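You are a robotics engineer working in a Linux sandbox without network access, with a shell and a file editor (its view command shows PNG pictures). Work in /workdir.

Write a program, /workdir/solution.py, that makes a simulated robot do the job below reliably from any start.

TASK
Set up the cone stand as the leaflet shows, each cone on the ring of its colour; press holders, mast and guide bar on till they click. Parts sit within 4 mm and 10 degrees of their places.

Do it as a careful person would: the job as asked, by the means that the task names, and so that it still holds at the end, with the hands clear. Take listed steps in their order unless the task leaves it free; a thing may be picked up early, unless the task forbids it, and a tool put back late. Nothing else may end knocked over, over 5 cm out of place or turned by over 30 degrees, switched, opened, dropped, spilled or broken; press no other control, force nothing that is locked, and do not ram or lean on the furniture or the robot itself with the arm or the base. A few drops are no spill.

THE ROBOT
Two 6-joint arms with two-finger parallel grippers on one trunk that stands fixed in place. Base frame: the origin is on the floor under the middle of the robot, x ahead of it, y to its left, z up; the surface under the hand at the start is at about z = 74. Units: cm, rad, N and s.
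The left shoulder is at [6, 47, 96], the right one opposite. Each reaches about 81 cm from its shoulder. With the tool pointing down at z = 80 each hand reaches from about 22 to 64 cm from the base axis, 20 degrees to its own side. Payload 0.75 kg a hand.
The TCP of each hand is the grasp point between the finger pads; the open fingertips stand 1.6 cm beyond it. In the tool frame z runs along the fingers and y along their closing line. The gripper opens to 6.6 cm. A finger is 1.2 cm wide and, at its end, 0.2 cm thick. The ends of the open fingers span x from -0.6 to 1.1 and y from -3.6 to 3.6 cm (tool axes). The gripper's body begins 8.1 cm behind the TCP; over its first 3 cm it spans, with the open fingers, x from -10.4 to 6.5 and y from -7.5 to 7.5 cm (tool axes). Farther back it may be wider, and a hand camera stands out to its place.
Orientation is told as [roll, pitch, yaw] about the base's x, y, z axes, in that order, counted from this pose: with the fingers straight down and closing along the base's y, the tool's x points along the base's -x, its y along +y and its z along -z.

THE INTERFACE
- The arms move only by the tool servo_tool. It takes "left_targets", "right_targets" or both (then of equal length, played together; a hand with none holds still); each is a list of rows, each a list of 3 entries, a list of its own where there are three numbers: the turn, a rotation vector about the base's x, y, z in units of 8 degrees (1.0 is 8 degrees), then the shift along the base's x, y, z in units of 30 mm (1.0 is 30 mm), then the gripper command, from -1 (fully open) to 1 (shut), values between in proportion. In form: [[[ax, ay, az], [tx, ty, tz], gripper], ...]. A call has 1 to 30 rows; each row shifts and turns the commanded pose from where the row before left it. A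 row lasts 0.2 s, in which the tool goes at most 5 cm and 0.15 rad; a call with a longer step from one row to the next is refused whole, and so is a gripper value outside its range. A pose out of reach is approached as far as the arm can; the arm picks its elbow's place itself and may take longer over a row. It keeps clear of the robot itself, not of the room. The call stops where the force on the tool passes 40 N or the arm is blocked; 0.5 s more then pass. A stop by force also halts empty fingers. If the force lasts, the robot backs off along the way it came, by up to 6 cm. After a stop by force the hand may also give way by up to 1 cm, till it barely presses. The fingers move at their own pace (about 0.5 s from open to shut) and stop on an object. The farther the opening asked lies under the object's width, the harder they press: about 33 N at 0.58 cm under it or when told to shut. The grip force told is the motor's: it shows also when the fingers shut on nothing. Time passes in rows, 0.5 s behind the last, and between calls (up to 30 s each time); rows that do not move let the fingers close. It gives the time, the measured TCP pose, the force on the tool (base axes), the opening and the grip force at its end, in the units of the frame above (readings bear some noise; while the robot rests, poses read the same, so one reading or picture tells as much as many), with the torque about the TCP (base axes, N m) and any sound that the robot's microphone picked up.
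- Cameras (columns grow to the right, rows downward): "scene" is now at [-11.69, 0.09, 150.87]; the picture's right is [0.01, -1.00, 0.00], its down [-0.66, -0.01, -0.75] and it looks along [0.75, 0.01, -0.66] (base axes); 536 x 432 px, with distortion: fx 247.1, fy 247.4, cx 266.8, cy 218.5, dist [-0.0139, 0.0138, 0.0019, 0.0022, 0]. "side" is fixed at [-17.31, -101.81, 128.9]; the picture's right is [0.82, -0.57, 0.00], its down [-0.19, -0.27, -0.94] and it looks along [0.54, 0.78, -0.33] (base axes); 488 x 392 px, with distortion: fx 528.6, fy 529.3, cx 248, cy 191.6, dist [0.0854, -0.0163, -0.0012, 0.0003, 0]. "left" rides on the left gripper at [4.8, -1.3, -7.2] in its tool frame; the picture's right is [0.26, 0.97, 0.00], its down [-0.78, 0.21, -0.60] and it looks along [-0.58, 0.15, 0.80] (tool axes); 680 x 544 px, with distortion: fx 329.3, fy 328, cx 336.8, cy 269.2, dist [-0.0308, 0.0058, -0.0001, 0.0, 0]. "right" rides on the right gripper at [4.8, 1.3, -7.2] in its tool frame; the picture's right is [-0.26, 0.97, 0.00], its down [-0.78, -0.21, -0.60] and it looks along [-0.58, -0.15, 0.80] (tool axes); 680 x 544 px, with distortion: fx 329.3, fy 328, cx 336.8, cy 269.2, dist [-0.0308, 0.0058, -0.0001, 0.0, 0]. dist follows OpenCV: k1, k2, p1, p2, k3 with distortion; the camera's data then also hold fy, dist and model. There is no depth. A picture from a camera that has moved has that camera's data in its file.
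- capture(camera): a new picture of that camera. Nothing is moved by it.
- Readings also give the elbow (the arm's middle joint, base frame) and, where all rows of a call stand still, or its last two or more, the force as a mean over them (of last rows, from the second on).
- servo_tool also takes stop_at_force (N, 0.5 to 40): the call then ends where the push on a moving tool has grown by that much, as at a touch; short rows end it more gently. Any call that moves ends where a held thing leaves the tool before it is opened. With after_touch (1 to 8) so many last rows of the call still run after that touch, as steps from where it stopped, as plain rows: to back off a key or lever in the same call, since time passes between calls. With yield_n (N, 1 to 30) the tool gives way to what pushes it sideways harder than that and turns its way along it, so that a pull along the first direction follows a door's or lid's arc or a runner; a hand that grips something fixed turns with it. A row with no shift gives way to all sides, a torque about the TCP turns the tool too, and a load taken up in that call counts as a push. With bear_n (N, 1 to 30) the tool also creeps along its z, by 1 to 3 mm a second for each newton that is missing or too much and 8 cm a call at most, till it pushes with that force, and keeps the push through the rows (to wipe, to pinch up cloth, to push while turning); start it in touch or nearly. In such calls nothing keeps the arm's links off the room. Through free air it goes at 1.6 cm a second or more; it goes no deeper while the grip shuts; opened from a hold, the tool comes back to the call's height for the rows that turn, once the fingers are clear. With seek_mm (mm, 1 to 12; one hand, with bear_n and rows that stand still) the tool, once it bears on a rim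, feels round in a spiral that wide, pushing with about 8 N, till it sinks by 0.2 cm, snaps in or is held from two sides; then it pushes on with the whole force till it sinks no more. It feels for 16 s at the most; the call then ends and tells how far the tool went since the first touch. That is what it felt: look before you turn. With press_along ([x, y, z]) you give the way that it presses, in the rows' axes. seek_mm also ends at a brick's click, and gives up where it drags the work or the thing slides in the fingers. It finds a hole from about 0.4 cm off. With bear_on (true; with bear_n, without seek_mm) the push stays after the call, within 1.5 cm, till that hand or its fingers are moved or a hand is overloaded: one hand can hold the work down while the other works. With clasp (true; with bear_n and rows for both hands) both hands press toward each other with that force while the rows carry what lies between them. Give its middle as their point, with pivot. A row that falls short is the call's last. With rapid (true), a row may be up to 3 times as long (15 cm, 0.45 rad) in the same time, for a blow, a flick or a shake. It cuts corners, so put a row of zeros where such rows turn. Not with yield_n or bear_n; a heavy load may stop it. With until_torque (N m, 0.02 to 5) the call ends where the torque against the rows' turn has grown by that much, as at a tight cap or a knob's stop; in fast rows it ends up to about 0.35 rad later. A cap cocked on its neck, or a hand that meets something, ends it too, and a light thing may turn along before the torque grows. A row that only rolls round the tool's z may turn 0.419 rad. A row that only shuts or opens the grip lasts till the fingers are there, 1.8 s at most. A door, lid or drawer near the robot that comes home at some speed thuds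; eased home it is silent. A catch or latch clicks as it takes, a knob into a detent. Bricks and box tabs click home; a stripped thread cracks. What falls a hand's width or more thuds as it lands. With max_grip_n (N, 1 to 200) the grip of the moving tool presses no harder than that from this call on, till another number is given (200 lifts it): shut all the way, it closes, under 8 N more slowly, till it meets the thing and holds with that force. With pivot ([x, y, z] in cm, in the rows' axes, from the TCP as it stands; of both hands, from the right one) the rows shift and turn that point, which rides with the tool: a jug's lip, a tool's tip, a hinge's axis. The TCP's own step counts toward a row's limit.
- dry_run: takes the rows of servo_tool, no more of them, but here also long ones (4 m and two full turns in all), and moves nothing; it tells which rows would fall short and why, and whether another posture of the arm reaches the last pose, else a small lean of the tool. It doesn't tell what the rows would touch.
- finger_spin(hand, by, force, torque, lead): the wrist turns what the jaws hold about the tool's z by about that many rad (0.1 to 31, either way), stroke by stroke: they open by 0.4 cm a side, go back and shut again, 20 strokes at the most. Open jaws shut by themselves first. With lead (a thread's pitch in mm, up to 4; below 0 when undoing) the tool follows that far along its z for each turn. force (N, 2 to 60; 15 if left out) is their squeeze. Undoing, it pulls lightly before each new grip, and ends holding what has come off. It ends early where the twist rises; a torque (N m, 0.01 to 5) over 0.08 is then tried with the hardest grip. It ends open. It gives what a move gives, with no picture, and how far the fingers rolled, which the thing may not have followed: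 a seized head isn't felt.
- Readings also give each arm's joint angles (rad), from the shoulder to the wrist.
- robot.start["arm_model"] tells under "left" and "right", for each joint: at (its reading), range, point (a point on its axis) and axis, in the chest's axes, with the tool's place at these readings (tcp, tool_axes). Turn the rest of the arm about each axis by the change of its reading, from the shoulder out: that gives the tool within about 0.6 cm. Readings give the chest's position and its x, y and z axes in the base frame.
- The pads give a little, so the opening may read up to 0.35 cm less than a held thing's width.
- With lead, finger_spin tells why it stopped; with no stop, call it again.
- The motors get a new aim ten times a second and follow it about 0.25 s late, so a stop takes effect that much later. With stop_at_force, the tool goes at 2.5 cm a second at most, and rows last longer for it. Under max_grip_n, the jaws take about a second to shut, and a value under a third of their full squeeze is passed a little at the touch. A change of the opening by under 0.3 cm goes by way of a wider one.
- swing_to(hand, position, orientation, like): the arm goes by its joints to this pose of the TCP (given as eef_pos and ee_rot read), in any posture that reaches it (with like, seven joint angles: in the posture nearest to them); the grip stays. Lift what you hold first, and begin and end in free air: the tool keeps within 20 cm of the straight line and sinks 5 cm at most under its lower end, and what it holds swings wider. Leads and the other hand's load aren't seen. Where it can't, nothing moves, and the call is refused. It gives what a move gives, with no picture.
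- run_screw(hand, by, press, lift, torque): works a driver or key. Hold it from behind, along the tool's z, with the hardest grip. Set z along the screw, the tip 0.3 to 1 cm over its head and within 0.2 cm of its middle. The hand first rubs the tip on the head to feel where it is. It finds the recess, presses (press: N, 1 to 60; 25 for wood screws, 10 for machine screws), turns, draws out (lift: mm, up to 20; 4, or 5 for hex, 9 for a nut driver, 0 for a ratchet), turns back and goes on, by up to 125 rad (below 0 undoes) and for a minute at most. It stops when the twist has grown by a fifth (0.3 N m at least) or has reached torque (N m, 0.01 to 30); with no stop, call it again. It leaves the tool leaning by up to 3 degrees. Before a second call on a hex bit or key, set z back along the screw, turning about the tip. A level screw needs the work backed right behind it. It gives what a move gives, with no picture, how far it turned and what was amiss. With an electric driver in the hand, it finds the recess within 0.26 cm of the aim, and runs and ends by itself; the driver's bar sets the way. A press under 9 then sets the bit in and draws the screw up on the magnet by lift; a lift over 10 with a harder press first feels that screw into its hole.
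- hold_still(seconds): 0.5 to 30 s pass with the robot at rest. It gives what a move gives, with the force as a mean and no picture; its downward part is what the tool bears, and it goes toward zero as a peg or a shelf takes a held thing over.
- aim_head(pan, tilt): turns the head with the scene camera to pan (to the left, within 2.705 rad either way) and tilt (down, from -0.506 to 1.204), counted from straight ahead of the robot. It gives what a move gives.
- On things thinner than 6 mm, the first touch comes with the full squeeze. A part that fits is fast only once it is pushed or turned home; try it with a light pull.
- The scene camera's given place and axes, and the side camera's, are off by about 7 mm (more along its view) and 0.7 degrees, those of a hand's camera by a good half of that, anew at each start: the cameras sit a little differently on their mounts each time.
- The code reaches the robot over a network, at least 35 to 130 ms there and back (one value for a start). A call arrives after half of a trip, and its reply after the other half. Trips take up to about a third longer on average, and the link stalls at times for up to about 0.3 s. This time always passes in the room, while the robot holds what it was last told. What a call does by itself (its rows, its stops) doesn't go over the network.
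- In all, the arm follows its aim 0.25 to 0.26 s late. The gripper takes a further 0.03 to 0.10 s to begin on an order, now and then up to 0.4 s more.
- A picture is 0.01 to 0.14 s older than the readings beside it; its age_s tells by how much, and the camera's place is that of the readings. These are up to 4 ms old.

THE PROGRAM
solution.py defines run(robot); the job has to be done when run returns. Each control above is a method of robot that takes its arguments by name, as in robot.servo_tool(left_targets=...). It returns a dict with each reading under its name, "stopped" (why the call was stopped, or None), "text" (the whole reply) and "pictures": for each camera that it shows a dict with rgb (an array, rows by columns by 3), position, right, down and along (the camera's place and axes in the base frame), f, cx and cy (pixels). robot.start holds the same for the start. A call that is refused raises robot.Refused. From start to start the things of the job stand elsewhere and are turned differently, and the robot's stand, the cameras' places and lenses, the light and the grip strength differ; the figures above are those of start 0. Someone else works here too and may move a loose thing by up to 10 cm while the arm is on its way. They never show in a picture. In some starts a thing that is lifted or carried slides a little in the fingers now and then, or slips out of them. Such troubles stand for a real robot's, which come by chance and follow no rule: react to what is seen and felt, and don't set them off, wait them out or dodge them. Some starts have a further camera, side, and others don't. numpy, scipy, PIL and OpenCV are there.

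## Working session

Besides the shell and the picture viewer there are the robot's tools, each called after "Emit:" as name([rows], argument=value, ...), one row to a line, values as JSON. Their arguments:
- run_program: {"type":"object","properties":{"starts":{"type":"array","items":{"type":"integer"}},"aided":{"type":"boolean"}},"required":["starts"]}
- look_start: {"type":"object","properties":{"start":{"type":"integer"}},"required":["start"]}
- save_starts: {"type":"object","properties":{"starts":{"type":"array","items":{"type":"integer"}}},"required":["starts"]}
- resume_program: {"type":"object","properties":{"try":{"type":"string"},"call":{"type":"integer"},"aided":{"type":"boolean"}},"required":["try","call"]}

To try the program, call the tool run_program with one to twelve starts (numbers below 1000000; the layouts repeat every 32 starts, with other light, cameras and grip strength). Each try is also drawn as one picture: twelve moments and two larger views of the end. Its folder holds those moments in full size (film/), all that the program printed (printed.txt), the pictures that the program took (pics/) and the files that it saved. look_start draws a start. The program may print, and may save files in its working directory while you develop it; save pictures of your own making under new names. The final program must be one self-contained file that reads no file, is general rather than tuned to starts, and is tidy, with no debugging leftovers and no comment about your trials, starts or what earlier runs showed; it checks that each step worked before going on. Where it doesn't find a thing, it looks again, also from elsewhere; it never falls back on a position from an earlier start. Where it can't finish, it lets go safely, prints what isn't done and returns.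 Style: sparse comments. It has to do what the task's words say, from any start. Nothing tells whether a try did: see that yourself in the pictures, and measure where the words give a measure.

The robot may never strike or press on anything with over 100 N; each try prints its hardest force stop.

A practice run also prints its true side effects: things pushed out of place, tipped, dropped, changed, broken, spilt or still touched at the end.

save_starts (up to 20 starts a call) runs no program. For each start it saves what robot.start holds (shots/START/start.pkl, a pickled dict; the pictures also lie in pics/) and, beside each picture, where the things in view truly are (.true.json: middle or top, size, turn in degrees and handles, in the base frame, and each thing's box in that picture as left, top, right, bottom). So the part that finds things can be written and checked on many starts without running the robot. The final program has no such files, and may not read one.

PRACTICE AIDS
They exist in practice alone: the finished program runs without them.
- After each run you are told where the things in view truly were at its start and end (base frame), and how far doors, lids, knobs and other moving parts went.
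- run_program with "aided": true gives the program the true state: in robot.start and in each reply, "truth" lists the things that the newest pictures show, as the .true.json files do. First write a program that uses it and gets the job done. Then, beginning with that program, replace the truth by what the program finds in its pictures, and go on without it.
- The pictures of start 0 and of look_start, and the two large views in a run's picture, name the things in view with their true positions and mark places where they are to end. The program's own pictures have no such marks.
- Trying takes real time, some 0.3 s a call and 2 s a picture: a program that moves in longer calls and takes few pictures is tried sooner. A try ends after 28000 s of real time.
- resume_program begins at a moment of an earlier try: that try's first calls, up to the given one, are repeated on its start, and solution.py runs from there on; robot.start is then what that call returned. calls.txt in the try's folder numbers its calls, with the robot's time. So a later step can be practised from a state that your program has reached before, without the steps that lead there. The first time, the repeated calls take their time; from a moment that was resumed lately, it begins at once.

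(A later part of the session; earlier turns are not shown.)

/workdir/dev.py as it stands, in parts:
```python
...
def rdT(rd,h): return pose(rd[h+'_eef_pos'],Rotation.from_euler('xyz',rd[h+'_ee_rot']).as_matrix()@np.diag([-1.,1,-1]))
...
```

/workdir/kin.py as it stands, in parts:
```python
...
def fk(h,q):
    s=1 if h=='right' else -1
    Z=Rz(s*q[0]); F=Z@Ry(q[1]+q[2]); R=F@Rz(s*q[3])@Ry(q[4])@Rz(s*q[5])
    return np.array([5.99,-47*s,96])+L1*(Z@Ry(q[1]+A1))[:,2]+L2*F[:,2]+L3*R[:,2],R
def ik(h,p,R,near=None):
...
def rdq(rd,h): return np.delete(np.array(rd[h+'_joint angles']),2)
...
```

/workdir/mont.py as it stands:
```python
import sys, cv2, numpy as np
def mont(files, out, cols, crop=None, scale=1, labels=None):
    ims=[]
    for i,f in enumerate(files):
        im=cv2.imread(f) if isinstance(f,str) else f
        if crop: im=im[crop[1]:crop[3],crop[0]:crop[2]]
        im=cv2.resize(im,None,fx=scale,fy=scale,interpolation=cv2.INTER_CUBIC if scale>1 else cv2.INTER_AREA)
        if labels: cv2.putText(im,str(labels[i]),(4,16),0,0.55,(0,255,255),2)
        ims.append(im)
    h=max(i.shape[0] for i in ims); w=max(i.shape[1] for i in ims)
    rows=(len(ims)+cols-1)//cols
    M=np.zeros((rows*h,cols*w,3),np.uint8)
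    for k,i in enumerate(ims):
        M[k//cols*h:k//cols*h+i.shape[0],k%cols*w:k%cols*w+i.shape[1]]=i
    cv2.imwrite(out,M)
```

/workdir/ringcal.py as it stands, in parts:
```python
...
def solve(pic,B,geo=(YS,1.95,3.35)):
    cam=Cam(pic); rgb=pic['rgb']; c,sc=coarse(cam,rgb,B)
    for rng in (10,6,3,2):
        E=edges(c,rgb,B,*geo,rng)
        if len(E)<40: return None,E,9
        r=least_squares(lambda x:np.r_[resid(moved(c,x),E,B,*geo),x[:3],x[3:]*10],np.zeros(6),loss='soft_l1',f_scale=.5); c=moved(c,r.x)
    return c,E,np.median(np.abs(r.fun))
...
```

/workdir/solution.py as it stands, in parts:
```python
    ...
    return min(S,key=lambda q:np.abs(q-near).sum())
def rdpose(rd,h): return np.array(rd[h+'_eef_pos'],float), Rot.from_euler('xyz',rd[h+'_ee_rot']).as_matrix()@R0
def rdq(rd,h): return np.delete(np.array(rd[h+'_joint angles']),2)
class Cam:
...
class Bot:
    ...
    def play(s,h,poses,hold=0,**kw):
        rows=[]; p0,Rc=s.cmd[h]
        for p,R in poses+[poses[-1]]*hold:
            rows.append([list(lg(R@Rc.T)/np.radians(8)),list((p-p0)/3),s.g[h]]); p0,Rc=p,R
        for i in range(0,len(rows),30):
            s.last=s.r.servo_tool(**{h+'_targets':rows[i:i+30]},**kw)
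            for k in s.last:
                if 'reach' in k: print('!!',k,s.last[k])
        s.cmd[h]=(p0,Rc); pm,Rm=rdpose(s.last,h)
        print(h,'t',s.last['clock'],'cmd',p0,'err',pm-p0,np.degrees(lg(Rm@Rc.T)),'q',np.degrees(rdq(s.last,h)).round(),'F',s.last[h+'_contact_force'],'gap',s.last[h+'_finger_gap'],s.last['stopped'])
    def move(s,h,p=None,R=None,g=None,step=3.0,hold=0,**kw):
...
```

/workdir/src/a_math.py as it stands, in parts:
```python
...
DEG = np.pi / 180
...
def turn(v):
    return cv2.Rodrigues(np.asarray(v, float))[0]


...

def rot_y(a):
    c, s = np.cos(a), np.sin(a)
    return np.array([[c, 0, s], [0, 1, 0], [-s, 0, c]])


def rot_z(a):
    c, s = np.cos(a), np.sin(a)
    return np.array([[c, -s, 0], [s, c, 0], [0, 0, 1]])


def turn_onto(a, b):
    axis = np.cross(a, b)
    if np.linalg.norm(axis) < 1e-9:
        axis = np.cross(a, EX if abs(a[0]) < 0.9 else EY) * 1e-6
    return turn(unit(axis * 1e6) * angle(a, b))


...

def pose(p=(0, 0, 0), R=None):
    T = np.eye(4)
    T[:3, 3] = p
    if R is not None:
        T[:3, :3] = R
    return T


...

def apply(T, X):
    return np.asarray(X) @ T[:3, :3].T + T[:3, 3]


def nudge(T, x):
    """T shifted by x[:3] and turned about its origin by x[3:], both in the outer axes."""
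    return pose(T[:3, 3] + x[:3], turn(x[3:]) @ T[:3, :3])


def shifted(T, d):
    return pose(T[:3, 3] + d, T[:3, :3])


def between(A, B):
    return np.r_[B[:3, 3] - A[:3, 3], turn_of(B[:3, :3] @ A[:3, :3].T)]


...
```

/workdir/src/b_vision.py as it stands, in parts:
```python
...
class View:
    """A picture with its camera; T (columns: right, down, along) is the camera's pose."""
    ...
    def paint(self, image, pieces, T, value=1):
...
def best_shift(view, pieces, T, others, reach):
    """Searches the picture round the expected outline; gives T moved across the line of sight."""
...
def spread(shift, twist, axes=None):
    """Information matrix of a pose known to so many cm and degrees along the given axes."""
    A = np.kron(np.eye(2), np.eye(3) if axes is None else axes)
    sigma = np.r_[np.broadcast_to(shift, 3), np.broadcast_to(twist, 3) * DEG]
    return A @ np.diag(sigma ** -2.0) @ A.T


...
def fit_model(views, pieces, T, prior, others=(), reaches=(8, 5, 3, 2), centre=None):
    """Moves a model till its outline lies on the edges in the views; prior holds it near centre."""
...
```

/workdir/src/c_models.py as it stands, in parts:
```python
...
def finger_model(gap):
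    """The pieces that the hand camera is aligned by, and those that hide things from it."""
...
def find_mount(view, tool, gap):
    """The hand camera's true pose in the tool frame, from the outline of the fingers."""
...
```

```bash
cd /workdir && cat > t3.py <<'EOF'
from dev import *
import kin
O=pickle.load(open('pnp.pkl','rb'))
def chain(h,q):
    s=1 if h=='right' else -1
    Z=rot_z(s*q[0]); F=Z@rot_y(q[1]+q[2]); G=F@rot_z(s*q[3]); H=G@rot_y(q[4]); R=H@rot_z(s*q[5])
    S=np.array([5.99,-47*s,96]); E=S+30.585*(Z@rot_y(q[1]+.19596))[:,2]; W=E+30*F[:,2]; P=W+19.97*R[:,2]
    ax=np.array([s*EZ,Z[:,1],Z[:,1],s*F[:,2],G[:,1],s*R[:,2]]); o=np.array([S,S,E,W,W,W])
    J=np.r_[np.cross(ax,P-o).T,ax.T]
    ms=[(.9,(S+E)/2,2),(.7,(E+W)/2,3),(.7,W+9*R[:,2]-.5*R[:,0],6)]
    tau=np.array([sum(m*np.cross(c-o[i],-EZ)@ax[i] for m,c,n in ms if i<n) for i in range(6)])*.098
    return J,R,tau,P,S
def feats(h,q,use):
    J,R,tau,P,S=chain(h,q); A=[];sg=[]
    if 'q' in use: A.append(J); sg+=[2.5*DEG]*6
    if 'b' in use: A.append(np.eye(6)[:,:3]); sg+=[.3]*3
    if 't' in use: A.append(np.kron(np.eye(2),R)[:,:3]); sg+=[1.]*3
    if 'r' in use: A.append(np.kron(np.eye(2),R)[:,3:]); sg+=[2.5*DEG]*3
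    if 'k' in use: A.append((J*np.tanh(tau/.05))[:,3:5]); sg+=[1*DEG]*2
    if 'c' in use: A.append((J*tau)[:,[1,2]]); sg+=[.4*DEG]*2
    if 'w' in use: A.append((J*tau)[:,[3,4]]); sg+=[1*DEG]*2
    return np.concatenate(A,1),np.array(sg)
for use in ('q','qb','qt','tr','qtr','qtk','qtrk','qtkc','qbk','qbkc','qbtrkcw'):
    print(use)
    for s in (5,25):
        for h in ('left','right'):
            D=[o for o in O if o[0]==s and o[1]==h]; A=[];Y=[];Ws=[]
            for _,_,q,W,Wt,info,T,rd in D:
                a,sg=feats(h,q,use); A.append(a); Y.append(between(W,Wt))
                d=W[:3,3]-T[:3,3]; G=np.eye(6); G[:3,3:]=np.cross(np.eye(3),d).T
                Ws.append(np.linalg.inv(G@np.linalg.inv(info)@G.T+np.diag([.03**2]*3+[(.1*DEG)**2]*3)))
            H=np.diag(sg**-2.)+sum(a.T@w@a for a,w in zip(A,Ws)); x=np.linalg.solve(H,sum(a.T@w@y for a,w,y in zip(A,Ws,Y)))
            r=np.array([y-a@x for a,y in zip(A,Y)]); print('  ',s,h[0],np.sqrt((r[:,:3]**2).sum(1).mean()).round(2),np.degrees(np.sqrt((r[:,3:]**2).sum(1).mean())).round(2),np.where(sg<.1,np.degrees(x),x).round(1) if use in('qtk','qtrk','qtkc','qbtrkcw') else '')
EOF
python3 t3.py
```

```text
q
   5 l 0.06 0.24 
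   5 r 0.09 0.32 
   25 l 0.05 0.18 
   25 r 0.25 0.86 
qb
   5 l 0.04 0.12 
   5 r 0.06 0.19 
   25 l 0.04 0.14 
   25 r 0.07 0.31 
qt
   5 l 0.04 0.16 
   5 r 0.07 0.28 
   25 l 0.03 0.15 
   25 r 0.17 0.54 
tr
   5 l 0.1 0.16 
   5 r 0.6 1.6 
   25 l 0.18 0.55 
   25 r 0.99 3.07 
qtr
   5 l 0.04 0.11 
   5 r 0.06 0.21 
   25 l 0.03 0.12 
   25 r 0.15 0.41 
qtk
   5 l 0.04 0.16 [ 0.2 -0.  -0.2 -0.2  0.   4.4  0.1 -0.   0.1 -0.1  0. ]
   5 r 0.06 0.27 [ 0.9  0.4 -0.5 -2.2 -0.2  1.9  0.1  0.  -0.1 -0.  -0. ]
   25 l 0.03 0.15 [-0.1 -0.3  0.4  0.3 -0.6  2.9  0.1 -0.   0.  -0.1 -0. ]
   25 r 0.17 0.48 [ 0.6 -2.   2.5  0.6 -3.5  2.2  0.2  0.2  0.4  0.1 -0.2]
qtrk
   5 l 0.04 0.11 [ 0.2  0.  -0.2 -0.2  0.   2.2  0.1 -0.   0.1 -0.  -0.2 -2.2  0.   0. ]
   5 r 0.05 0.21 [ 0.9  0.4 -0.5 -2.2 -0.1  0.9  0.1  0.  -0.   0.1 -0.2  0.9  0.   0. ]
   25 l 0.03 0.13 [-0.1 -0.3  0.5  0.3 -0.6  1.4  0.1 -0.   0.1  0.1 -0.1 -1.4 -0.  -0. ]
   25 r 0.14 0.36 [ 0.6 -1.9  2.6  0.6 -3.5  1.1  0.2  0.2  0.4  0.2 -0.4  1.1  0.3 -0.1]
qtkc
   5 l 0.04 0.15 [ 0.2 -0.3 -0.1 -0.2 -0.   4.4  0.1 -0.   0.1 -0.1  0.   0.  -0. ]
   5 r 0.06 0.27 [ 0.9  0.5 -0.4 -2.2 -0.2  1.9  0.1  0.  -0.  -0.  -0.  -0.  -0. ]
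   25 l 0.03 0.15 [-0.1 -0.4  0.9  0.3 -0.6  2.9  0.1 -0.   0.  -0.1 -0.   0.  -0.2]
   25 r 0.14 0.46 [ 0.6 -3.5  3.7  0.6 -3.5  2.2  0.3  0.2  0.4 -0.1 -0.2  0.2 -0.4]
qbk
   5 l 0.04 0.12 
   5 r 0.06 0.19 
   25 l 0.04 0.14 
   25 r 0.07 0.28 
qbkc
   5 l 0.04 0.12 
   5 r 0.06 0.19 
   25 l 0.04 0.15 
   25 r 0.06 0.27 
qbtrkcw
   5 l 0.03 0.1 [ 0.1  0.3 -0.5 -0.2  0.1  2.2 -0.1  0.1  0.   0.   0.   0.1  0.  -0.1 -2.2 -0.  -0.1 -0.   0.   0.1  0.3]
   5 r 0.04 0.14 [ 0.6  0.3 -0.4 -2.2 -0.1  0.8 -0.3  0.2 -0.1  0.1  0.  -0.  -0.  -0.1  0.8  0.   0.1  0.  -0.1 -0.2 -0.2]
   25 l 0.03 0.13 [-0.1 -0.2  0.6  0.3 -0.6  1.4 -0.   0.   0.1  0.1  0.   0.1  0.1 -0.1 -1.4 -0.1  0.1  0.  -0.1  0.2 -0.2]
   25 r 0.06 0.22 [-0.1  0.7  0.1  0.5 -3.4  0.9 -1.3 -0.1  0.4  0.1  0.1  0.  -0.2 -0.1  0.9 -0.  -0.2 -0.  -0.1  0.1  0.1]
```

```bash
cd /workdir
cat > t4.py <<'EOF'
from dev import *
import kin
exec(open('t3.py').read().split("def feats")[0].split("O=pickle")[1].split("\n",1)[1])
for run in ('005_start5','005_start25'):
    M,_=pickle.load(open(f'runs/{run}/moves.pkl','rb')); prev=None
    for h,(p,R),rd in M[:8]:
        W=rdT(rd,h); q=kin.ik(h,W[:3,3],W[:3,:3],kin.rdq(rd,h)); qc=kin.ik(h,p,R,q)
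        J=chain(h,q)[0]; tau=J.T@np.r_[np.array(rd[h+'_contact_force'])/100,rd[h+'_torque']]
        print(h[0],'lag',np.degrees(qc-q),'tau',tau,'dq',np.degrees(q-prev).round() if prev is not None else '', np.degrees(q-kin.rdq(rd,h))); prev=q
EOF
python3 t4.py
```

```text
r lag [ 0.15 -0.39  0.26 -0.31 -0.61 -0.01] tau [ 0.02  0.15 -0.54 -0.01 -0.36 -0.01] dq  [ 0.04 -0.05 -0.01  0.03 -0.08  0.2 ]
l lag [-0.02  0.41 -0.48 -0.07  0.16  0.22] tau [-0.12 -0.65 -0.96 -0.11 -0.41  0.  ] dq [ 28.  37. -42.  -0.   4.  28.] [-0.03 -0.02  0.02 -0.04  0.01  0.02]
l lag [ 0.09  0.93 -1.4  -0.67  0.16 -0.1 ] tau [0.09 0.55 1.38 0.1  1.03 0.01] dq [ -0.   8.  -4.   1.  -3. -30.] [-0.02  0.03 -0.04 -0.01  0.01  0.08]
l lag [ 0.28 -0.76 -0.45 -1.33 -0.09  1.1 ] tau [ 0.65 -0.22 -1.49  0.19 -0.99  0.01] dq [  0.  -5.  13.  -4. -27.  -9.] [-0.   -0.09  0.21 -0.08 -0.19  0.05]
l lag [ 0.4  -0.74 -0.05 -2.34 -0.91  2.3 ] tau [ 0.22  0.5  -0.89  0.03 -0.58 -0.01] dq [ -5.  -6.  17.  -0. -21.  -4.] [ 0.04  0.03  0.03 -0.   -0.12  0.1 ]
l lag [ 0.43  0.79 -1.24 -2.63 -0.23  2.75] tau [0.12 0.23 1.1  0.05 0.66 0.02] dq [ 3.  2. -5. -0. -8. -1.] [-0.03  0.02 -0.02  0.04 -0.01  0.01]
l lag [ 0.37  0.27 -0.21 -1.42 -0.96  1.11] tau [ 0.05  0.1   1.06 -0.09  0.7  -0.03] dq [ -3.   2. -17.  14.  27. -26.] [-0.02  0.01  0.09  0.04 -0.05  0.08]
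l lag [ 0.25 -1.62  1.05 -0.65 -1.52  0.43] tau [-0.75  0.09 -1.54 -0.02 -1.27 -0.02] dq [ -4.  -1.   8.  14.   2. -31.] [-0.04  0.04 -0.04  0.06 -0.04  0.07]
r lag [-0.27 -0.66  0.8  -0.07 -0.74 -0.37] tau [ 0.13 -0.01 -0.67  0.13 -0.38 -0.01] dq  [-0.06 -0.02 -0.04 -0.05  0.05  0.04]
l lag [ 0.09  0.44 -0.87 -0.09  0.11  0.21] tau [0.57 0.66 1.5  0.21 1.12 0.01] dq [ 23.  45. -56.   0.  10.  23.] [ 0.03  0.07 -0.06 -0.03  0.01  0.03]
l lag [ 0.06  0.42 -0.94 -0.58 -0.02 -0.12] tau [-0.15  0.36  1.19 -0.1   1.05 -0.02] dq [ -0.   9.  -7.   0.  -2. -30.] [ 0.01  0.08 -0.03  0.01  0.02  0.09]
l lag [ 0.12 -1.45 -0.04 -1.42 -0.51  0.92] tau [-0.1   0.2  -1.24 -0.01 -1.06  0.02] dq [ -0.  -7.  17.  -2. -29. -10.] [ 0.   -0.03 -0.04 -0.04 -0.01  0.03]
l lag [ 0.58 -1.36  0.05 -1.82 -0.77  2.07] tau [ 0.43 -0.02 -1.35  0.06 -0.81 -0.03] dq [ -5.  -7.  19.   2. -22.  -6.] [-0.06  0.05  0.03  0.01  0.01  0.01]
l lag [ 0.38  0.56 -1.18 -2.46 -0.4   2.48] tau [0.03 0.15 1.13 0.03 0.75 0.03] dq [ 3.  2. -5.  2. -7. -3.] [-0.08  0.01 -0.05  0.21 -0.05 -0.31]
l lag [ 0.22  0.06 -0.47 -1.25 -0.54  0.88] tau [ 0.47  0.34  1.19  0.04  0.88 -0.01] dq [ -3.   4. -21.   9.  28. -19.] [-0.08  0.    0.03  0.12 -0.06 -0.07]
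l lag [ 0.2  -2.01  0.77 -0.81 -1.29  0.3 ] tau [ 0.07  0.08 -1.41  0.2  -1.28 -0.03] dq [ -4.  -1.   9.  12.   2. -29.] [-0.01 -0.03  0.07  0.07 -0.15 -0.04]
```

```bash
cd /workdir && cat > src/d_arm.py <<'EOF'


# ---------------------------------------------------------------- arms

UPPER, BEND, FORE, HAND = 30.585, 0.19596, 30.0, 19.97
LOWEST = np.array([-2.9, -1.7, 0.5, -2.97, 0.17, -2.97])
HIGHEST = np.array([2.9, 1.17, 2.95, 2.97, 2.1, 2.97])
OPEN = 6.6


class Trouble(Exception):
    pass


def about(axis, a):
    i, j = (axis + 1) % 3, (axis + 2) % 3
    R = np.zeros(np.shape(a) + (3, 3))
    R[..., axis, axis] = 1
    R[..., i, i] = R[..., j, j] = np.cos(a)
    R[..., j, i], R[..., i, j] = np.sin(a), -np.sin(a)
    return R


def forward(side, q):
    """Tool poses and elbows, seen from the shoulder, for joint angles q (..., 6)."""
    waist = about(2, side * q[..., 0])
    fore = waist @ about(1, q[..., 1] + q[..., 2])
    elbow = UPPER * (waist @ about(1, q[..., 1] + BEND))[..., 2]
    R = fore @ about(2, side * q[..., 3]) @ about(1, q[..., 4]) @ about(2, side * q[..., 5])
    return pose(elbow + FORE * fore[..., 2] + HAND * R[..., 2], R), elbow


def inverse(side, T):
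    """Joint angles with the wrist bent forward; beyond reach the elbow comes out straight."""
    wrist = T[..., :3, 3] - HAND * T[..., :3, 2]
    heading, span = np.arctan2(wrist[..., 1], wrist[..., 0]), np.linalg.norm(wrist, axis=-1)
    bend = np.arccos(np.clip((span ** 2 - UPPER ** 2 - FORE ** 2) / (2 * UPPER * FORE), -1, 1))
    lean = np.arccos(wrist[..., 2] / span) - np.arctan2(FORE * np.sin(bend), UPPER + FORE * np.cos(bend))
    W = np.swapaxes(about(2, heading) @ about(1, lean + bend), -1, -2) @ T[..., :3, :3]
    return np.stack([side * heading, lean - BEND, bend + BEND, side * np.arctan2(W[..., 1, 2], W[..., 0, 2]),
                     np.arccos(np.clip(W[..., 2, 2], -1, 1)), side * np.arctan2(W[..., 2, 1], -W[..., 2, 0])], -1)


def moved_cov(cov, lever):
    G = np.eye(6)
    G[:3, 3:] = np.cross(np.eye(3), lever).T
    return G @ cov @ G.T


class Arm:
    """One arm. Joint angles are as read; poses are true ones, by errors learnt from views of the base."""

    def __init__(self, robot, name):
        self.robot, self.name, self.side = robot, name, 1 if name == "right" else -1
        self.shoulder = np.array(robot.start["chest position"], float) + [5.99, -47.0 * self.side, 0]
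        self.errors = np.zeros(14)
        self.errors_cov = np.diag(np.r_[np.array([1, 1.5, 1.5, 2, 2.5, 3]) * DEG, 1.3, 1.3, 0.7,
                                        0.15 * DEG, 0.15 * DEG, 0.06, 0.06, 0.06] ** 2)
        self.play = np.array([0.15, 0.75, 0.7, 0.1, 0.15, 0.1]) * DEG
        self.play_cov = np.tile(np.diag([DEG, 0.2 * DEG]) ** 2, (6, 1, 1))
        self.way = np.zeros(6)
        self.opening = OPEN
        self.heard = []
        self.read(robot.start)
        self.aim = self.q.copy()
        self.mount, self.mount_support = find_mount(View(robot.start["pictures"][name]), self.told, self.gap)

    def read(self, reply):
        R = Rotation.from_euler("xyz", reply[self.name + "_ee_rot"]).as_matrix() @ np.diag([-1.0, 1, -1])
        self.told = pose(reply[self.name + "_eef_pos"], R)
        coarse = np.delete(reply[self.name + "_joint angles"], 2)
        self.q = inverse(self.side, shifted(self.told, -self.shoulder))
        if np.abs(self.q - coarse).max() > 3 * DEG:
            self.q = coarse
        self.gap = reply[self.name + "_finger_gap"]
        self.reply = reply

    def foot(self, errors):
        return pose(self.shoulder + errors[6:9], turn(np.r_[errors[9:11], 0]))

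    def tool(self, q=None, errors=None):
        errors = self.errors if errors is None else errors
        T, _ = forward(self.side, (self.q if q is None else q) + errors[:6])
        return self.foot(errors) @ T @ pose(errors[11:])

    def elbow(self, q):
        return apply(self.foot(self.errors), forward(self.side, q + self.errors[:6])[1])

    def solve(self, T):
        return inverse(self.side, inv(self.foot(self.errors)) @ T @ pose(-self.errors[11:])) - self.errors[:6]

    def allows(self, q):
        true = q + self.errors[:6]
        return ((q > LOWEST) & (q < HIGHEST)).all(-1) & (true[..., 4] > 0.12) & (true[..., 2] > 0.42)

    def uncertainty(self):
        """How the tool's pose depends on the errors, and its covariance."""
        T = self.tool()
        J = np.stack([between(T, self.tool(errors=self.errors + 1e-4 * e)) for e in np.eye(14)], 1) * 1e4
        return J, J @ self.errors_cov @ J.T + np.linalg.inv(spread(0.05, 0.15))

    def learn(self, seen, cov):
        """Takes in a measured tool pose; gives the best guess of it, or None if it can't be believed."""
        T = self.tool()
        J, expected = self.uncertainty()
        miss = between(T, seen)
        weight = np.linalg.inv(expected + cov)
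        if miss @ weight @ miss > 120:
            return None
        gain = self.errors_cov @ J.T @ weight
        self.errors = self.errors + gain @ miss
        self.errors_cov = self.errors_cov - gain @ J @ self.errors_cov
        self.errors_cov += np.diag(np.r_[[0.03 * DEG] * 6, [0.02] * 3, [0] * 5] ** 2)
        return nudge(T, expected @ weight @ miss)

    def rows_for(self, aims, opening):
        rows, last = [], self.aim
        for aim in aims:
            for parts in range(1, 40):
                T, _ = forward(self.side, np.linspace(last, aim, parts + 1))
                steps = np.array([between(a, b) for a, b in zip(T, T[1:])])
                if (np.linalg.norm(steps.reshape(-1, 2, 3), axis=2) < [4.6, 0.14]).all():
                    break
            for step, q in zip(steps, np.linspace(last, aim, parts + 1)[1:]):
                rows.append(([list(step[3:] / (8 * DEG)), list(step[:3] / 3), 1 - opening / (OPEN / 2)], q))
            last = aim
        return rows

    def send(self, aims, **options):
        """Plays joint aims. False if the arm was stopped or fell short."""
        rows = self.rows_for(aims, self.opening)
        for first in range(0, len(rows), 30):
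            part = rows[first:first + 30]
            reply = self.robot.servo_tool(**{self.name + "_targets": [row for row, _ in part]}, **options)
            self.read(reply)
            self.heard += [str(value) for key, value in reply.items() if "sound" in key]
            self.aim = part[-1][1]
            if reply["stopped"] or any("out of reach" in key for key in reply):
                self.lost_aim()
                return False
        return True

    def lost_aim(self):
        self.aim, self.way = self.q.copy(), np.zeros(6)
        self.play_cov[:, 0, 0] += DEG ** 2

    def follow(self, path, free=True, **options):
        """Moves through joint waypoints, aiming past them by the play of each joint."""
        aims, last, start = [], self.q, self.q
        for q in path:
            way = np.where(np.abs(q - last) > 0.015 * DEG, np.sign(q - last), self.way)
            if not aims and (way != self.way).any():
                aims.append(np.where(way != self.way, last + way * self.play, self.aim))
            aims.append(q + way * self.play)
            last, self.way = q, way
        if not self.send(aims + aims[-1:], **options):
            return False
        travel = np.abs(self.q - start).max()
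        self.play_cov += np.diag([0.01 * travel + 0.02 * DEG, 0.004 * travel + 0.02 * DEG]) ** 2
        if free:
            self.learn_play()
        return True

    def learn_play(self):
        for i in np.flatnonzero(self.way):
            h = np.array([1, self.way[i]])
            gain = self.play_cov[i] @ h / (h @ self.play_cov[i] @ h + (0.03 * DEG) ** 2)
            bias, more = gain * (self.aim[i] - self.q[i] - self.way[i] * self.play[i])
            self.aim[i] -= bias
            self.play[i] = np.clip(self.play[i] + more, 0, 2 * DEG)
            self.play_cov[i] -= np.outer(gain, h @ self.play_cov[i])

    def line(self, goal, pace):
        """Joint waypoints along the straight way to a pose, pace cm apart."""
        start = self.tool()
        way = between(start, goal)
        count = int(max(np.linalg.norm(way[:3]) / pace, np.linalg.norm(way[3:]) / (0.04 * pace))) + 1
        return self.solve(np.array([nudge(start, way * k / count) for k in range(1, count + 1)]))

    def settle(self, goal, within=0.05):
        q = self.solve(goal)
        for _ in range(5):
            miss = between(self.tool(), goal)
            if np.linalg.norm(miss[:3]) + 8 * np.linalg.norm(miss[3:]) < within * 1.5:
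                return True
            if not self.follow([q]):
                break
        return False

    def grip(self, opening, **options):
        self.opening = opening
        self.send([self.aim] * 3, **options)

    def capture(self):
        view = View(self.robot.capture(camera=self.name)["pictures"][self.name])
        view.T = self.mount
        view.paint(view.blocked, finger_model(self.gap)[1], np.eye(4))
        view.blocked = cv2.dilate(view.blocked, np.ones((7, 7), np.uint8))
        view.T = self.tool() @ self.mount
        return view
EOF
python3 - <<'EOF'
s=open('src/a_math.py').read()
a=s.index('def pose('); b=s.index('def apply(')
s=s[:a]+'''def pose(p=(0, 0, 0), R=np.eye(3)):
    T = np.zeros(np.broadcast_shapes(np.shape(p)[:-1], np.shape(R)[:-2]) + (4, 4))
    T[..., :3, :3], T[..., :3, 3], T[..., 3, 3] = R, p, 1
    return T


def inv(T):
    R = np.swapaxes(T[..., :3, :3], -1, -2)
    return pose(-(R @ T[..., :3, 3:])[..., 0], R)


'''+s[b:]
s=s.replace('''    return np.asarray(X) @ T[:3, :3].T + T[:3, 3]
''','''    if T.ndim > 2:
        return np.asarray(X) @ np.swapaxes(T[..., :3, :3], -1, -2) + T[..., None, :3, 3]
    return np.asarray(X) @ T[:3, :3].T + T[:3, 3]
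''').replace("return pose(T[:3, 3] + d, T[:3, :3])","return pose(T[..., :3, 3] + d, T[..., :3, :3])")
a=s.index('def rot_y('); b=s.index('def turn_onto(')
s=s[:a]+'''def about(axis, a):
    i, j = (axis + 1) % 3, (axis + 2) % 3
    R = np.zeros(np.shape(a) + (3, 3))
    R[..., axis, axis] = 1
    R[..., i, i] = R[..., j, j] = np.cos(a)
    R[..., j, i], R[..., i, j] = np.sin(a), -np.sin(a)
    return R


'''+s[b:]
open('src/a_math.py','w').write(s)
s=open('src/d_arm.py').read()
a=s.index('def about('); b=s.index('def forward(')
open('src/d_arm.py','w').write(s[:a]+s[b:])
EOF
cat > xlib.py <<'EOF'


import pickle, time
np.set_printoptions(precision=2,suppress=True,linewidth=170)
R0=np.diag([-1.,1,-1])
def ori(az,tilt,roll=0): return about(2,az*DEG)@about(1,-tilt*DEG)@R0@about(2,roll*DEG)
LOG=[]
class X:
    def __init__(s,robot):
        s.r=robot; s.L=Arm(robot,'left'); s.R=Arm(robot,'right'); s.T0=robot.start['truth']
        b=s.find('stand base')['centre']; s.B=pose([b[0],b[1],77.5]); s.truth=s.T0
    def find(s,name,near=None,T=None):
        c=[t for t in (T or s.T0) if t['name']==name]
        if not c: return None
        return c[0] if near is None else min(c,key=lambda t:np.linalg.norm(np.array(t['centre'])[:len(near)]-near))
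    def rep(s,a,goal,tag=''):
        m=between(goal,a.tool()); r=a.reply
        print(f"{tag:8s}{a.name[0]} t{r['clock']} miss",m[:3],np.degrees(m[3:]).round(1),'F',r[a.name+'_contact_force'],'gap',a.gap,r['stopped'] or '',a.heard,[k for k in r if 'reach' in k] or ''); a.heard=[]
    def jmove(s,a,T):
        q=a.solve(T); assert a.allows(q),np.degrees(q)
        n=int(np.abs(q-a.q).max()/.09)+1; a.follow(np.linspace(a.q,q,n+1)[1:]); s.rep(a,T,'jmove')
    def move(s,a,T,pace=2,settle=False,tag='move',**kw):
        path=a.line(T,pace); assert a.allows(path).all(),np.degrees(path[-1])
        a.follow(path,**kw); s.rep(a,T,tag)
        if settle: t=a.reply['clock']; a.settle(T); s.rep(a,T,' settle'); print('          play',np.degrees(a.play))
    def look(s,a,tag='',others=(),reach=40):
        cap=s.r.capture(camera=a.name); s.truth=cap.get('truth')
        class Rb:
            def capture(self,camera): return cap
        a.robot=Rb(); v=a.capture(); a.robot=s.r; W=a.tool()
        T=best_shift(v,BASE,s.B,others,reach); f=fit_model([v],BASE,T,spread(2,4),others,reaches=(20,14,9,5,3,2,2),centre=s.B)
        got=None
        if f.support>.5 and f.count>50:
            seen=s.B@inv(f.T)@W; got=a.learn(seen,moved_cov(np.linalg.inv(f.info),W[:3,3]-f.T[:3,3]))
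            m=between(W,seen); print('  look',len(LOG),tag,f'{f.support:.2f}',f.count,'innov',m[:3],np.degrees(m[3:]),'' if got is not None else 'REJECT')
        else: print('  look',len(LOG),tag,'no base',f.count)
        if got is not None: W=got
        v.T=W@a.mount
        LOG.append(dict(tag=tag,cam=a.name,pic=dict(cap['pictures'][a.name]),T=v.T,tool=W,gap=a.gap,truth=s.truth,q=a.q,B=s.B))
        return v,W
    def tr(s,name,near=None,T=None):
        t=s.find(name,near,T or s.truth); return t and (t['centre'],t['tilt'],t['yaw'])
    def save(s): pickle.dump(LOG,open('log.pkl','wb'))
def run(robot):
    x=X(robot)
    try: main(x,robot)
    finally: x.save()
EOF
cat > e4.py <<'EOF'
def main(x,robot):
    a=x.L; B=x.B[:3,3]
    for d,o in (([-10,8,15],(-30,20)),([-4,4,12],(-45,38)),([-6,10,14],(-75,25))):
        x.jmove(a,pose(B+d,ori(*o))); x.look(a,'cal',reach=70)
    H=np.array(x.find('cone holder',[42,21])['centre'])-[0,0,2.1]
    G=pose(H+[0,0,3.0],ori(-75,35))
    x.jmove(a,shifted(G,-6*G[:3,2])); x.look(a,'pre')
    x.move(a,G,settle=True); x.look(a,'at')
    a.grip(0); x.rep(a,G,'grip'); x.look(a,'held'); print(x.tr('cone holder',H))
    x.move(a,shifted(G,[0,0,8])); x.look(a,'lift'); print(x.tr('cone holder',H+[0,0,10]))
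    P=B+[0,12,0]
    U=pose(P+[0,0,3.0+3.8+1.0],ori(-45,35))
    x.jmove(a,shifted(U,[0,0,2])); x.move(a,U,settle=True)
    for i in range(3):
        x.look(a,'over'); t=x.tr('cone holder',P+[0,0,7]); print(t)
        e=P[:2]-t[0][:2]
        if np.abs(e).max()<.06: break
        U=shifted(U,np.r_[e,0]); x.move(a,U,settle=True)
    for dz in (-1,-1.5,-2,-3.5,-4.5,-5,-5.5,-6,-6.5,-7,-7.5):
        x.move(a,shifted(U,[0,0,dz]),pace=.4,tag=str(dz),free=dz>-1.2)
        print('     ',x.tr('cone holder',P+[0,0,5],a.reply['truth']),x.tr('stand base',None,a.reply['truth']))
        if dz in (-2,-5): x.look(a,'down')
        if 'click' in a.reply['text']: print(a.reply['text'],list(a.reply)); break
    x.look(a,'end'); print(x.tr('cone holder',P+[0,0,5]))
    x.move(a,a.tool(),free=False); a.grip(5); x.move(a,shifted(a.tool(),[0,0,7])); x.look(a,'after'); print(x.tr('cone holder',P+[0,0,5]))
EOF
cat > mk.sh <<'EOF'
#!/bin/bash
cat src/*.py xlib.py $1 > solution.py
EOF
chmod +x mk.sh; ./mk.sh e4.py; python3 -c "import solution"
```

```text
(no output)
```

Emit:
run_program(starts=[0], aided=true)

```text
start 0: the program crashed; ended at 37 s after 27 calls; force stops 0; side effects: none; picture: runs/007_start0/film.png
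truly, at the start (base frame, cm): overlock cone middle [43.2, -35.3, 79.3], turned 91.0 degrees; overlock cone middle [52.7, 30.9, 80.6], turned -54.0 degrees; overlock cone middle [54.6, -34.8, 79.3], turned 179.0 degrees; overlock cone middle [40.7, 39.7, 76.3], turned -165.0 degrees; cone holder middle [64.0, 32.7, 77.0], turned -106.0 degrees; cone holder middle [41.8, 21.5, 77.4], turned 23.0 degrees; cone holder middle [42.5, -24.0, 77.4], turned -57.0 degrees; cone holder middle [65.0, -27.4, 77.4], turned -111.0 degrees; stand mast middle [47.5, 0.6, 76.6], turned -116.0 degrees; guide bar middle [41.7, 0.5, 76.3], turned -90.0 degrees; cone stand board middle [52.5, 0.5, 75.3], turned -90.0 degrees; stand base middle [58.0, 0.5, 78.3], turned -90.0 degrees
truly, at the end (base frame, cm): overlock cone middle [43.2, -35.3, 79.3], turned 91.0 degrees; overlock cone middle [52.7, 30.9, 80.6], turned -54.0 degrees; overlock cone middle [54.6, -34.8, 79.3], turned 179.0 degrees; overlock cone middle [40.7, 39.7, 76.3], turned -165.0 degrees; cone holder middle [64.0, 32.7, 77.0], turned -106.0 degrees; cone holder middle [47.8, 24.2, 77.4], turned 26.0 degrees; cone holder middle [42.5, -24.0, 77.4], turned -57.0 degrees; cone holder middle [65.0, -27.4, 77.4], turned -111.0 degrees; stand mast middle [47.5, 0.6, 76.6], turned -116.0 degrees; guide bar middle [41.7, 0.5, 76.3], turned -90.0 degrees; stand base middle [58.0, 0.5, 78.3], turned -90.0 degrees; cone stand board middle [52.5, 0.5, 75.3], turned -90.0 degrees; cone stand leaflet middle [83.3, 1.8, 87.3], turned -90.0 degrees
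jmove   l t3.2 miss [-0.3   0.37 -0.58] [0.1 1.3 0. ] F [2.9, -1.8, 0.3] gap 6.62  [] 
  look 0 cal 0.90 292 innov [ 0.03  0.22 -0.07] [-2.05  1.45  3.32] 
jmove   l t5.8 miss [ 0.06 -0.08  0.04] [-0.8  0.2 -0.7] F [-4.4, 3.0, 0.0] gap 6.62  [] 
  look 1 cal 0.96 401 innov [ 0.01 -0.03 -0.05] [ 0.05 -0.04 -0.  ] 
jmove   l t9.0 miss [ 0.07 -0.2  -0.07] [-0.7  1.3  0.3] F [0.7, -1.2, -1.6] gap 6.62  [] 
  look 2 cal 0.93 398 innov [ 0.02 -0.04 -0.  ] [-0.02  0.19  0.05] 
jmove   l t12.9 miss [-0.35 -0.13  0.96] [-0.3 -0.  -0.3] F [4.1, -0.9, -2.1] gap 6.62  [] 
  look 3 pre 0.70 126 innov [-0.1  -0.04 -0.  ] [-0.09  0.08 -0.07] 
move    l t15.2 miss [-0.26  0.28 -0.35] [-0.2  0.3 -0.1] F [-2.2, 1.0, 1.7] gap 6.62  [] 
 settle l t21.3 miss [-0.02 -0.09 -0.02] [0.2 0.2 0.3] F [2.5, -1.7, -2.6] gap 6.62  [] 
          play [0.2  0.76 0.43 0.   0.22 0.  ]
  look 4 at no base 32
grip    l t23.2 miss [-0.05 -0.06 -0.05] [0.5 0.2 0.4] F [2.8, -1.7, -2.4] gap 0.0  [] 
  look 5 held no base 0
([47.8, 24.2, 77.4], 0, 26.0)
move    l t25.5 miss [ 0.13 -0.09  0.05] [ 0.1  0.1 -0.1] F [0.8, -1.5, -1.6] gap 0.0  [] 
  look 6 lift 0.87 89 innov [0.09 0.2  0.09] [ 0.06  0.08 -0.43] 
([47.8, 24.2, 77.4], 0, 26.0)
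jmove   l t29.7 miss [-0.13 -0.02 -0.94] [1.1 0.1 0.1] F [-4.7, 2.7, 0.8] gap 0.0  [] 
move    l t30.9 miss [0.01 0.06 0.09] [0.1 0.3 0.1] F [0.5, 0.2, 1.0] gap 0.0  [] 
 settle l t37.0 miss [-0.01  0.02 -0.01] [ 0.2 -0.1 -0.1] F [0.6, -0.7, 0.7] gap 0.0  [] 
          play [0.17 0.65 0.43 0.06 0.1  0.23]
  look 7 over 0.97 485 innov [0.   0.01 0.  ] [-0.08  0.12 -0.02] 
([47.8, 24.2, 77.4], 0, 26.0)
Traceback (most recent call last):
  File "solution.py", line 642, in run
    try: main(x,robot)
         ~~~~^^^^^^^^^
  File "solution.py", line 661, in main
    U=shifted(U,np.r_[e,0]); x.move(a,U,settle=True)
                             ~~~~~~^^^^^^^^^^^^^^^^^
  File "solution.py", line 619, in move
    path=a.line(T,pace); assert a.allows(path).all(),np.degrees(path[-1])
                                ~~~~~~~~~~~~~~~~~~^^
AssertionError: [ 35.78  73.95  11.04   4.65  60.62 -13.75]
```

```bash
cd /workdir && python3 - <<'EOF'
s=open('e4.py').read()
s=s.replace("""x.look(a,'pre')
""","""x.look(a,'pre')
    H=np.array(x.tr('cone holder',H)[0])-[0,0,2.1]; G=pose(H+[0,0,3.0],ori(-75,35)); x.move(a,shifted(G,-6*G[:3,2])); x.look(a,'pre')
""").replace("    a=x.L; B=x.B[:3,3]\n","""    a=x.L; B=x.B[:3,3]
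    old=a.follow
    def fol(path,**k):
        q0=a.q; w0=a.way; r=old(path,**k)
        if len(path)==1: print('      want',np.degrees(path[0]-q0),'got',np.degrees(a.q-q0),'rev',(a.way!=w0)*1,'play',np.degrees(a.play))
        return r
    a.follow=fol
""")
open('e4.py','w').write(s)
EOF
./mk.sh e4.py
```

```text
(no output)
```

Emit:
run_program(starts=[0], aided=true)

```text
start 0: the program ran to its end; ended at 82 s after 64 calls; force stops 0; side effects: none; picture: runs/008_start0/film.png
truly, at the start (base frame, cm): overlock cone middle [43.2, -35.3, 79.3], turned 91.0 degrees; overlock cone middle [52.7, 30.9, 80.6], turned -54.0 degrees; overlock cone middle [54.6, -34.8, 79.3], turned 179.0 degrees; overlock cone middle [40.7, 39.7, 76.3], turned -165.0 degrees; cone holder middle [64.0, 32.7, 77.0], turned -106.0 degrees; cone holder middle [41.8, 21.5, 77.4], turned 23.0 degrees; cone holder middle [42.5, -24.0, 77.4], turned -57.0 degrees; cone holder middle [65.0, -27.4, 77.4], turned -111.0 degrees; stand mast middle [47.5, 0.6, 76.6], turned -116.0 degrees; guide bar middle [41.7, 0.5, 76.3], turned -90.0 degrees; cone stand board middle [52.5, 0.5, 75.3], turned -90.0 degrees; stand base middle [58.0, 0.5, 78.3], turned -90.0 degrees
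truly, at the end (base frame, cm): overlock cone middle [43.2, -35.3, 79.3], turned 91.0 degrees; overlock cone middle [52.7, 30.9, 80.6], turned -54.0 degrees; overlock cone middle [54.6, -34.8, 79.3], turned 179.0 degrees; overlock cone middle [40.7, 39.7, 76.3], turned -165.0 degrees; cone holder middle [64.0, 32.7, 77.0], turned -105.0 degrees; cone holder middle [58.8, 12.3, 79.6], turned 56.0 degrees; cone holder middle [42.5, -24.0, 77.4], turned -57.0 degrees; cone holder middle [65.0, -27.4, 77.4], turned -111.0 degrees; stand mast middle [47.5, 0.6, 76.6], turned -119.0 degrees; guide bar middle [41.7, 0.5, 76.3], turned -90.0 degrees; stand base middle [58.5, 0.3, 78.3], turned -91.0 degrees; cone stand board middle [52.5, 0.5, 75.3], turned -90.0 degrees; cone stand leaflet middle [83.3, 1.8, 87.3], turned -90.0 degrees
.   -0.08] [-0.  -0.  -0.1] F [-2.7, 1.3, 0.3] gap 3.42  [] 
          play [0.12 0.9  0.44 0.16 0.27 0.1 ]
-1      l t58.9 miss [-0.13  0.02  0.05] [-0.   0.1 -0. ] F [-0.8, 0.7, 1.4] gap 3.42  [] 
      ([57.7, 12.5, 83.4], 0, 53.0) ([58.0, 0.5, 78.3], 0, -90.0)
-1.5    l t60.3 miss [0.1  0.05 0.15] [ 0.1 -0.   0.1] F [-3.1, 1.6, 1.2] gap 3.42  [] 
      ([58.0, 12.5, 83.0], 0, 53.0) ([58.0, 0.5, 78.3], 0, -90.0)
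-2      l t61.7 miss [0.08 0.03 0.08] [-0.  -0.2 -0. ] F [1.0, -0.7, 2.5] gap 3.42  [] 
      ([58.0, 12.5, 82.4], 0, 53.0) ([58.0, 0.5, 78.3], 0, -90.0)
  look 11 down 0.69 287 innov [ 0.01  0.01 -0.03] [-0.04 -0.07  0.04] 
-3.5    l t63.7 miss [0.14 0.05 0.39] [-0.2 -0.4  0.2] F [-1.1, 1.0, 4.4] gap 3.42  [] 
      ([58.0, 12.5, 81.3], 0, 54.0) ([58.0, 0.5, 78.3], 0, -90.0)
-4.5    l t65.4 miss [ 0.24 -0.01  0.83] [-0.4 -0.6  0.5] F [-9.8, 6.5, 10.3] gap 3.4  [] 
      ([58.1, 12.4, 80.7], 1, 55.0) ([58.0, 0.5, 78.3], 0, -90.0)
-5      l t67.2 miss [0.22 0.01 0.83] [-0.6 -0.9  0.2] F [-2.5, 2.2, 8.3] gap 3.4  [] 
      ([58.1, 12.5, 80.2], 1, 54.0) ([58.0, 0.5, 78.3], 0, -90.0)
  look 12 down 0.64 245 innov [-0.09  0.02  0.03] [-0.01  0.04  0.03] 
-5.5    l t69.5 miss [0.19 0.04 0.81] [-0.3 -0.5  0.2] F [-6.2, 5.4, 8.0] gap 3.4  [] 
      ([58.1, 12.5, 79.7], 1, 54.0) ([58.0, 0.5, 78.3], 0, -90.0)
-6      l t71.3 miss [ 0.34 -0.02  1.2 ] [-0.6 -0.8  0.6] F [-10.3, 8.3, 14.9] gap 3.4  [] 
      ([58.2, 12.4, 79.6], 0, 55.0) ([58.1, 0.4, 78.3], 0, -90.0)
-6.5    l t73.1 miss [ 0.48 -0.08  1.69] [-1.  -1.1  0.6] F [-15.4, 11.3, 18.8] gap 3.4  [] 
      ([58.4, 12.4, 79.6], 0, 55.0) ([58.2, 0.4, 78.3], 0, -91.0)
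-7      l t75.1 miss [ 0.65 -0.12  2.15] [-1.3 -1.7  0.7] F [-16.8, 11.7, 21.7] gap 3.4  [] 
      ([58.5, 12.3, 79.6], 0, 55.0) ([58.3, 0.4, 78.3], 0, -91.0)
-7.5    l t77.3 miss [ 0.8  -0.15  2.67] [-1.6 -2.1  0.8] F [-16.5, 11.7, 22.7] gap 3.44  [] 
      ([58.6, 12.3, 79.6], 0, 56.0) ([58.4, 0.3, 78.3], 0, -91.0)
  look 13 end 0.63 243 innov [-0.65  0.18  0.03] [ 0.05 -0.04  1.12] REJECT
([58.6, 12.3, 79.6], 0, 56.0)
      want [-0.  0. -0. -0.  0.  0.] got [-0.07  0.04  0.03  0.74 -0.26 -0.82] rev [0 0 0 0 0 0] play [0.12 0.97 0.33 0.12 0.28 0.08]
move    l t78.8 miss [ 0.06 -0.02  0.01] [-0.2 -0.2 -0.1] F [-4.0, 3.3, 3.3] gap 3.44  [] 
move    l t82.0 miss [ 0.07  0.05 -0.16] [ 0.3  0.1 -0. ] F [-0.1, -0.2, -2.5] gap 5.03  [] 
  look 14 after 0.86 364 innov [-0.74  0.21  0.  ] [-0.12 -0.06  1.37] REJECT
([58.8, 12.3, 79.6], 0, 56.0)
```

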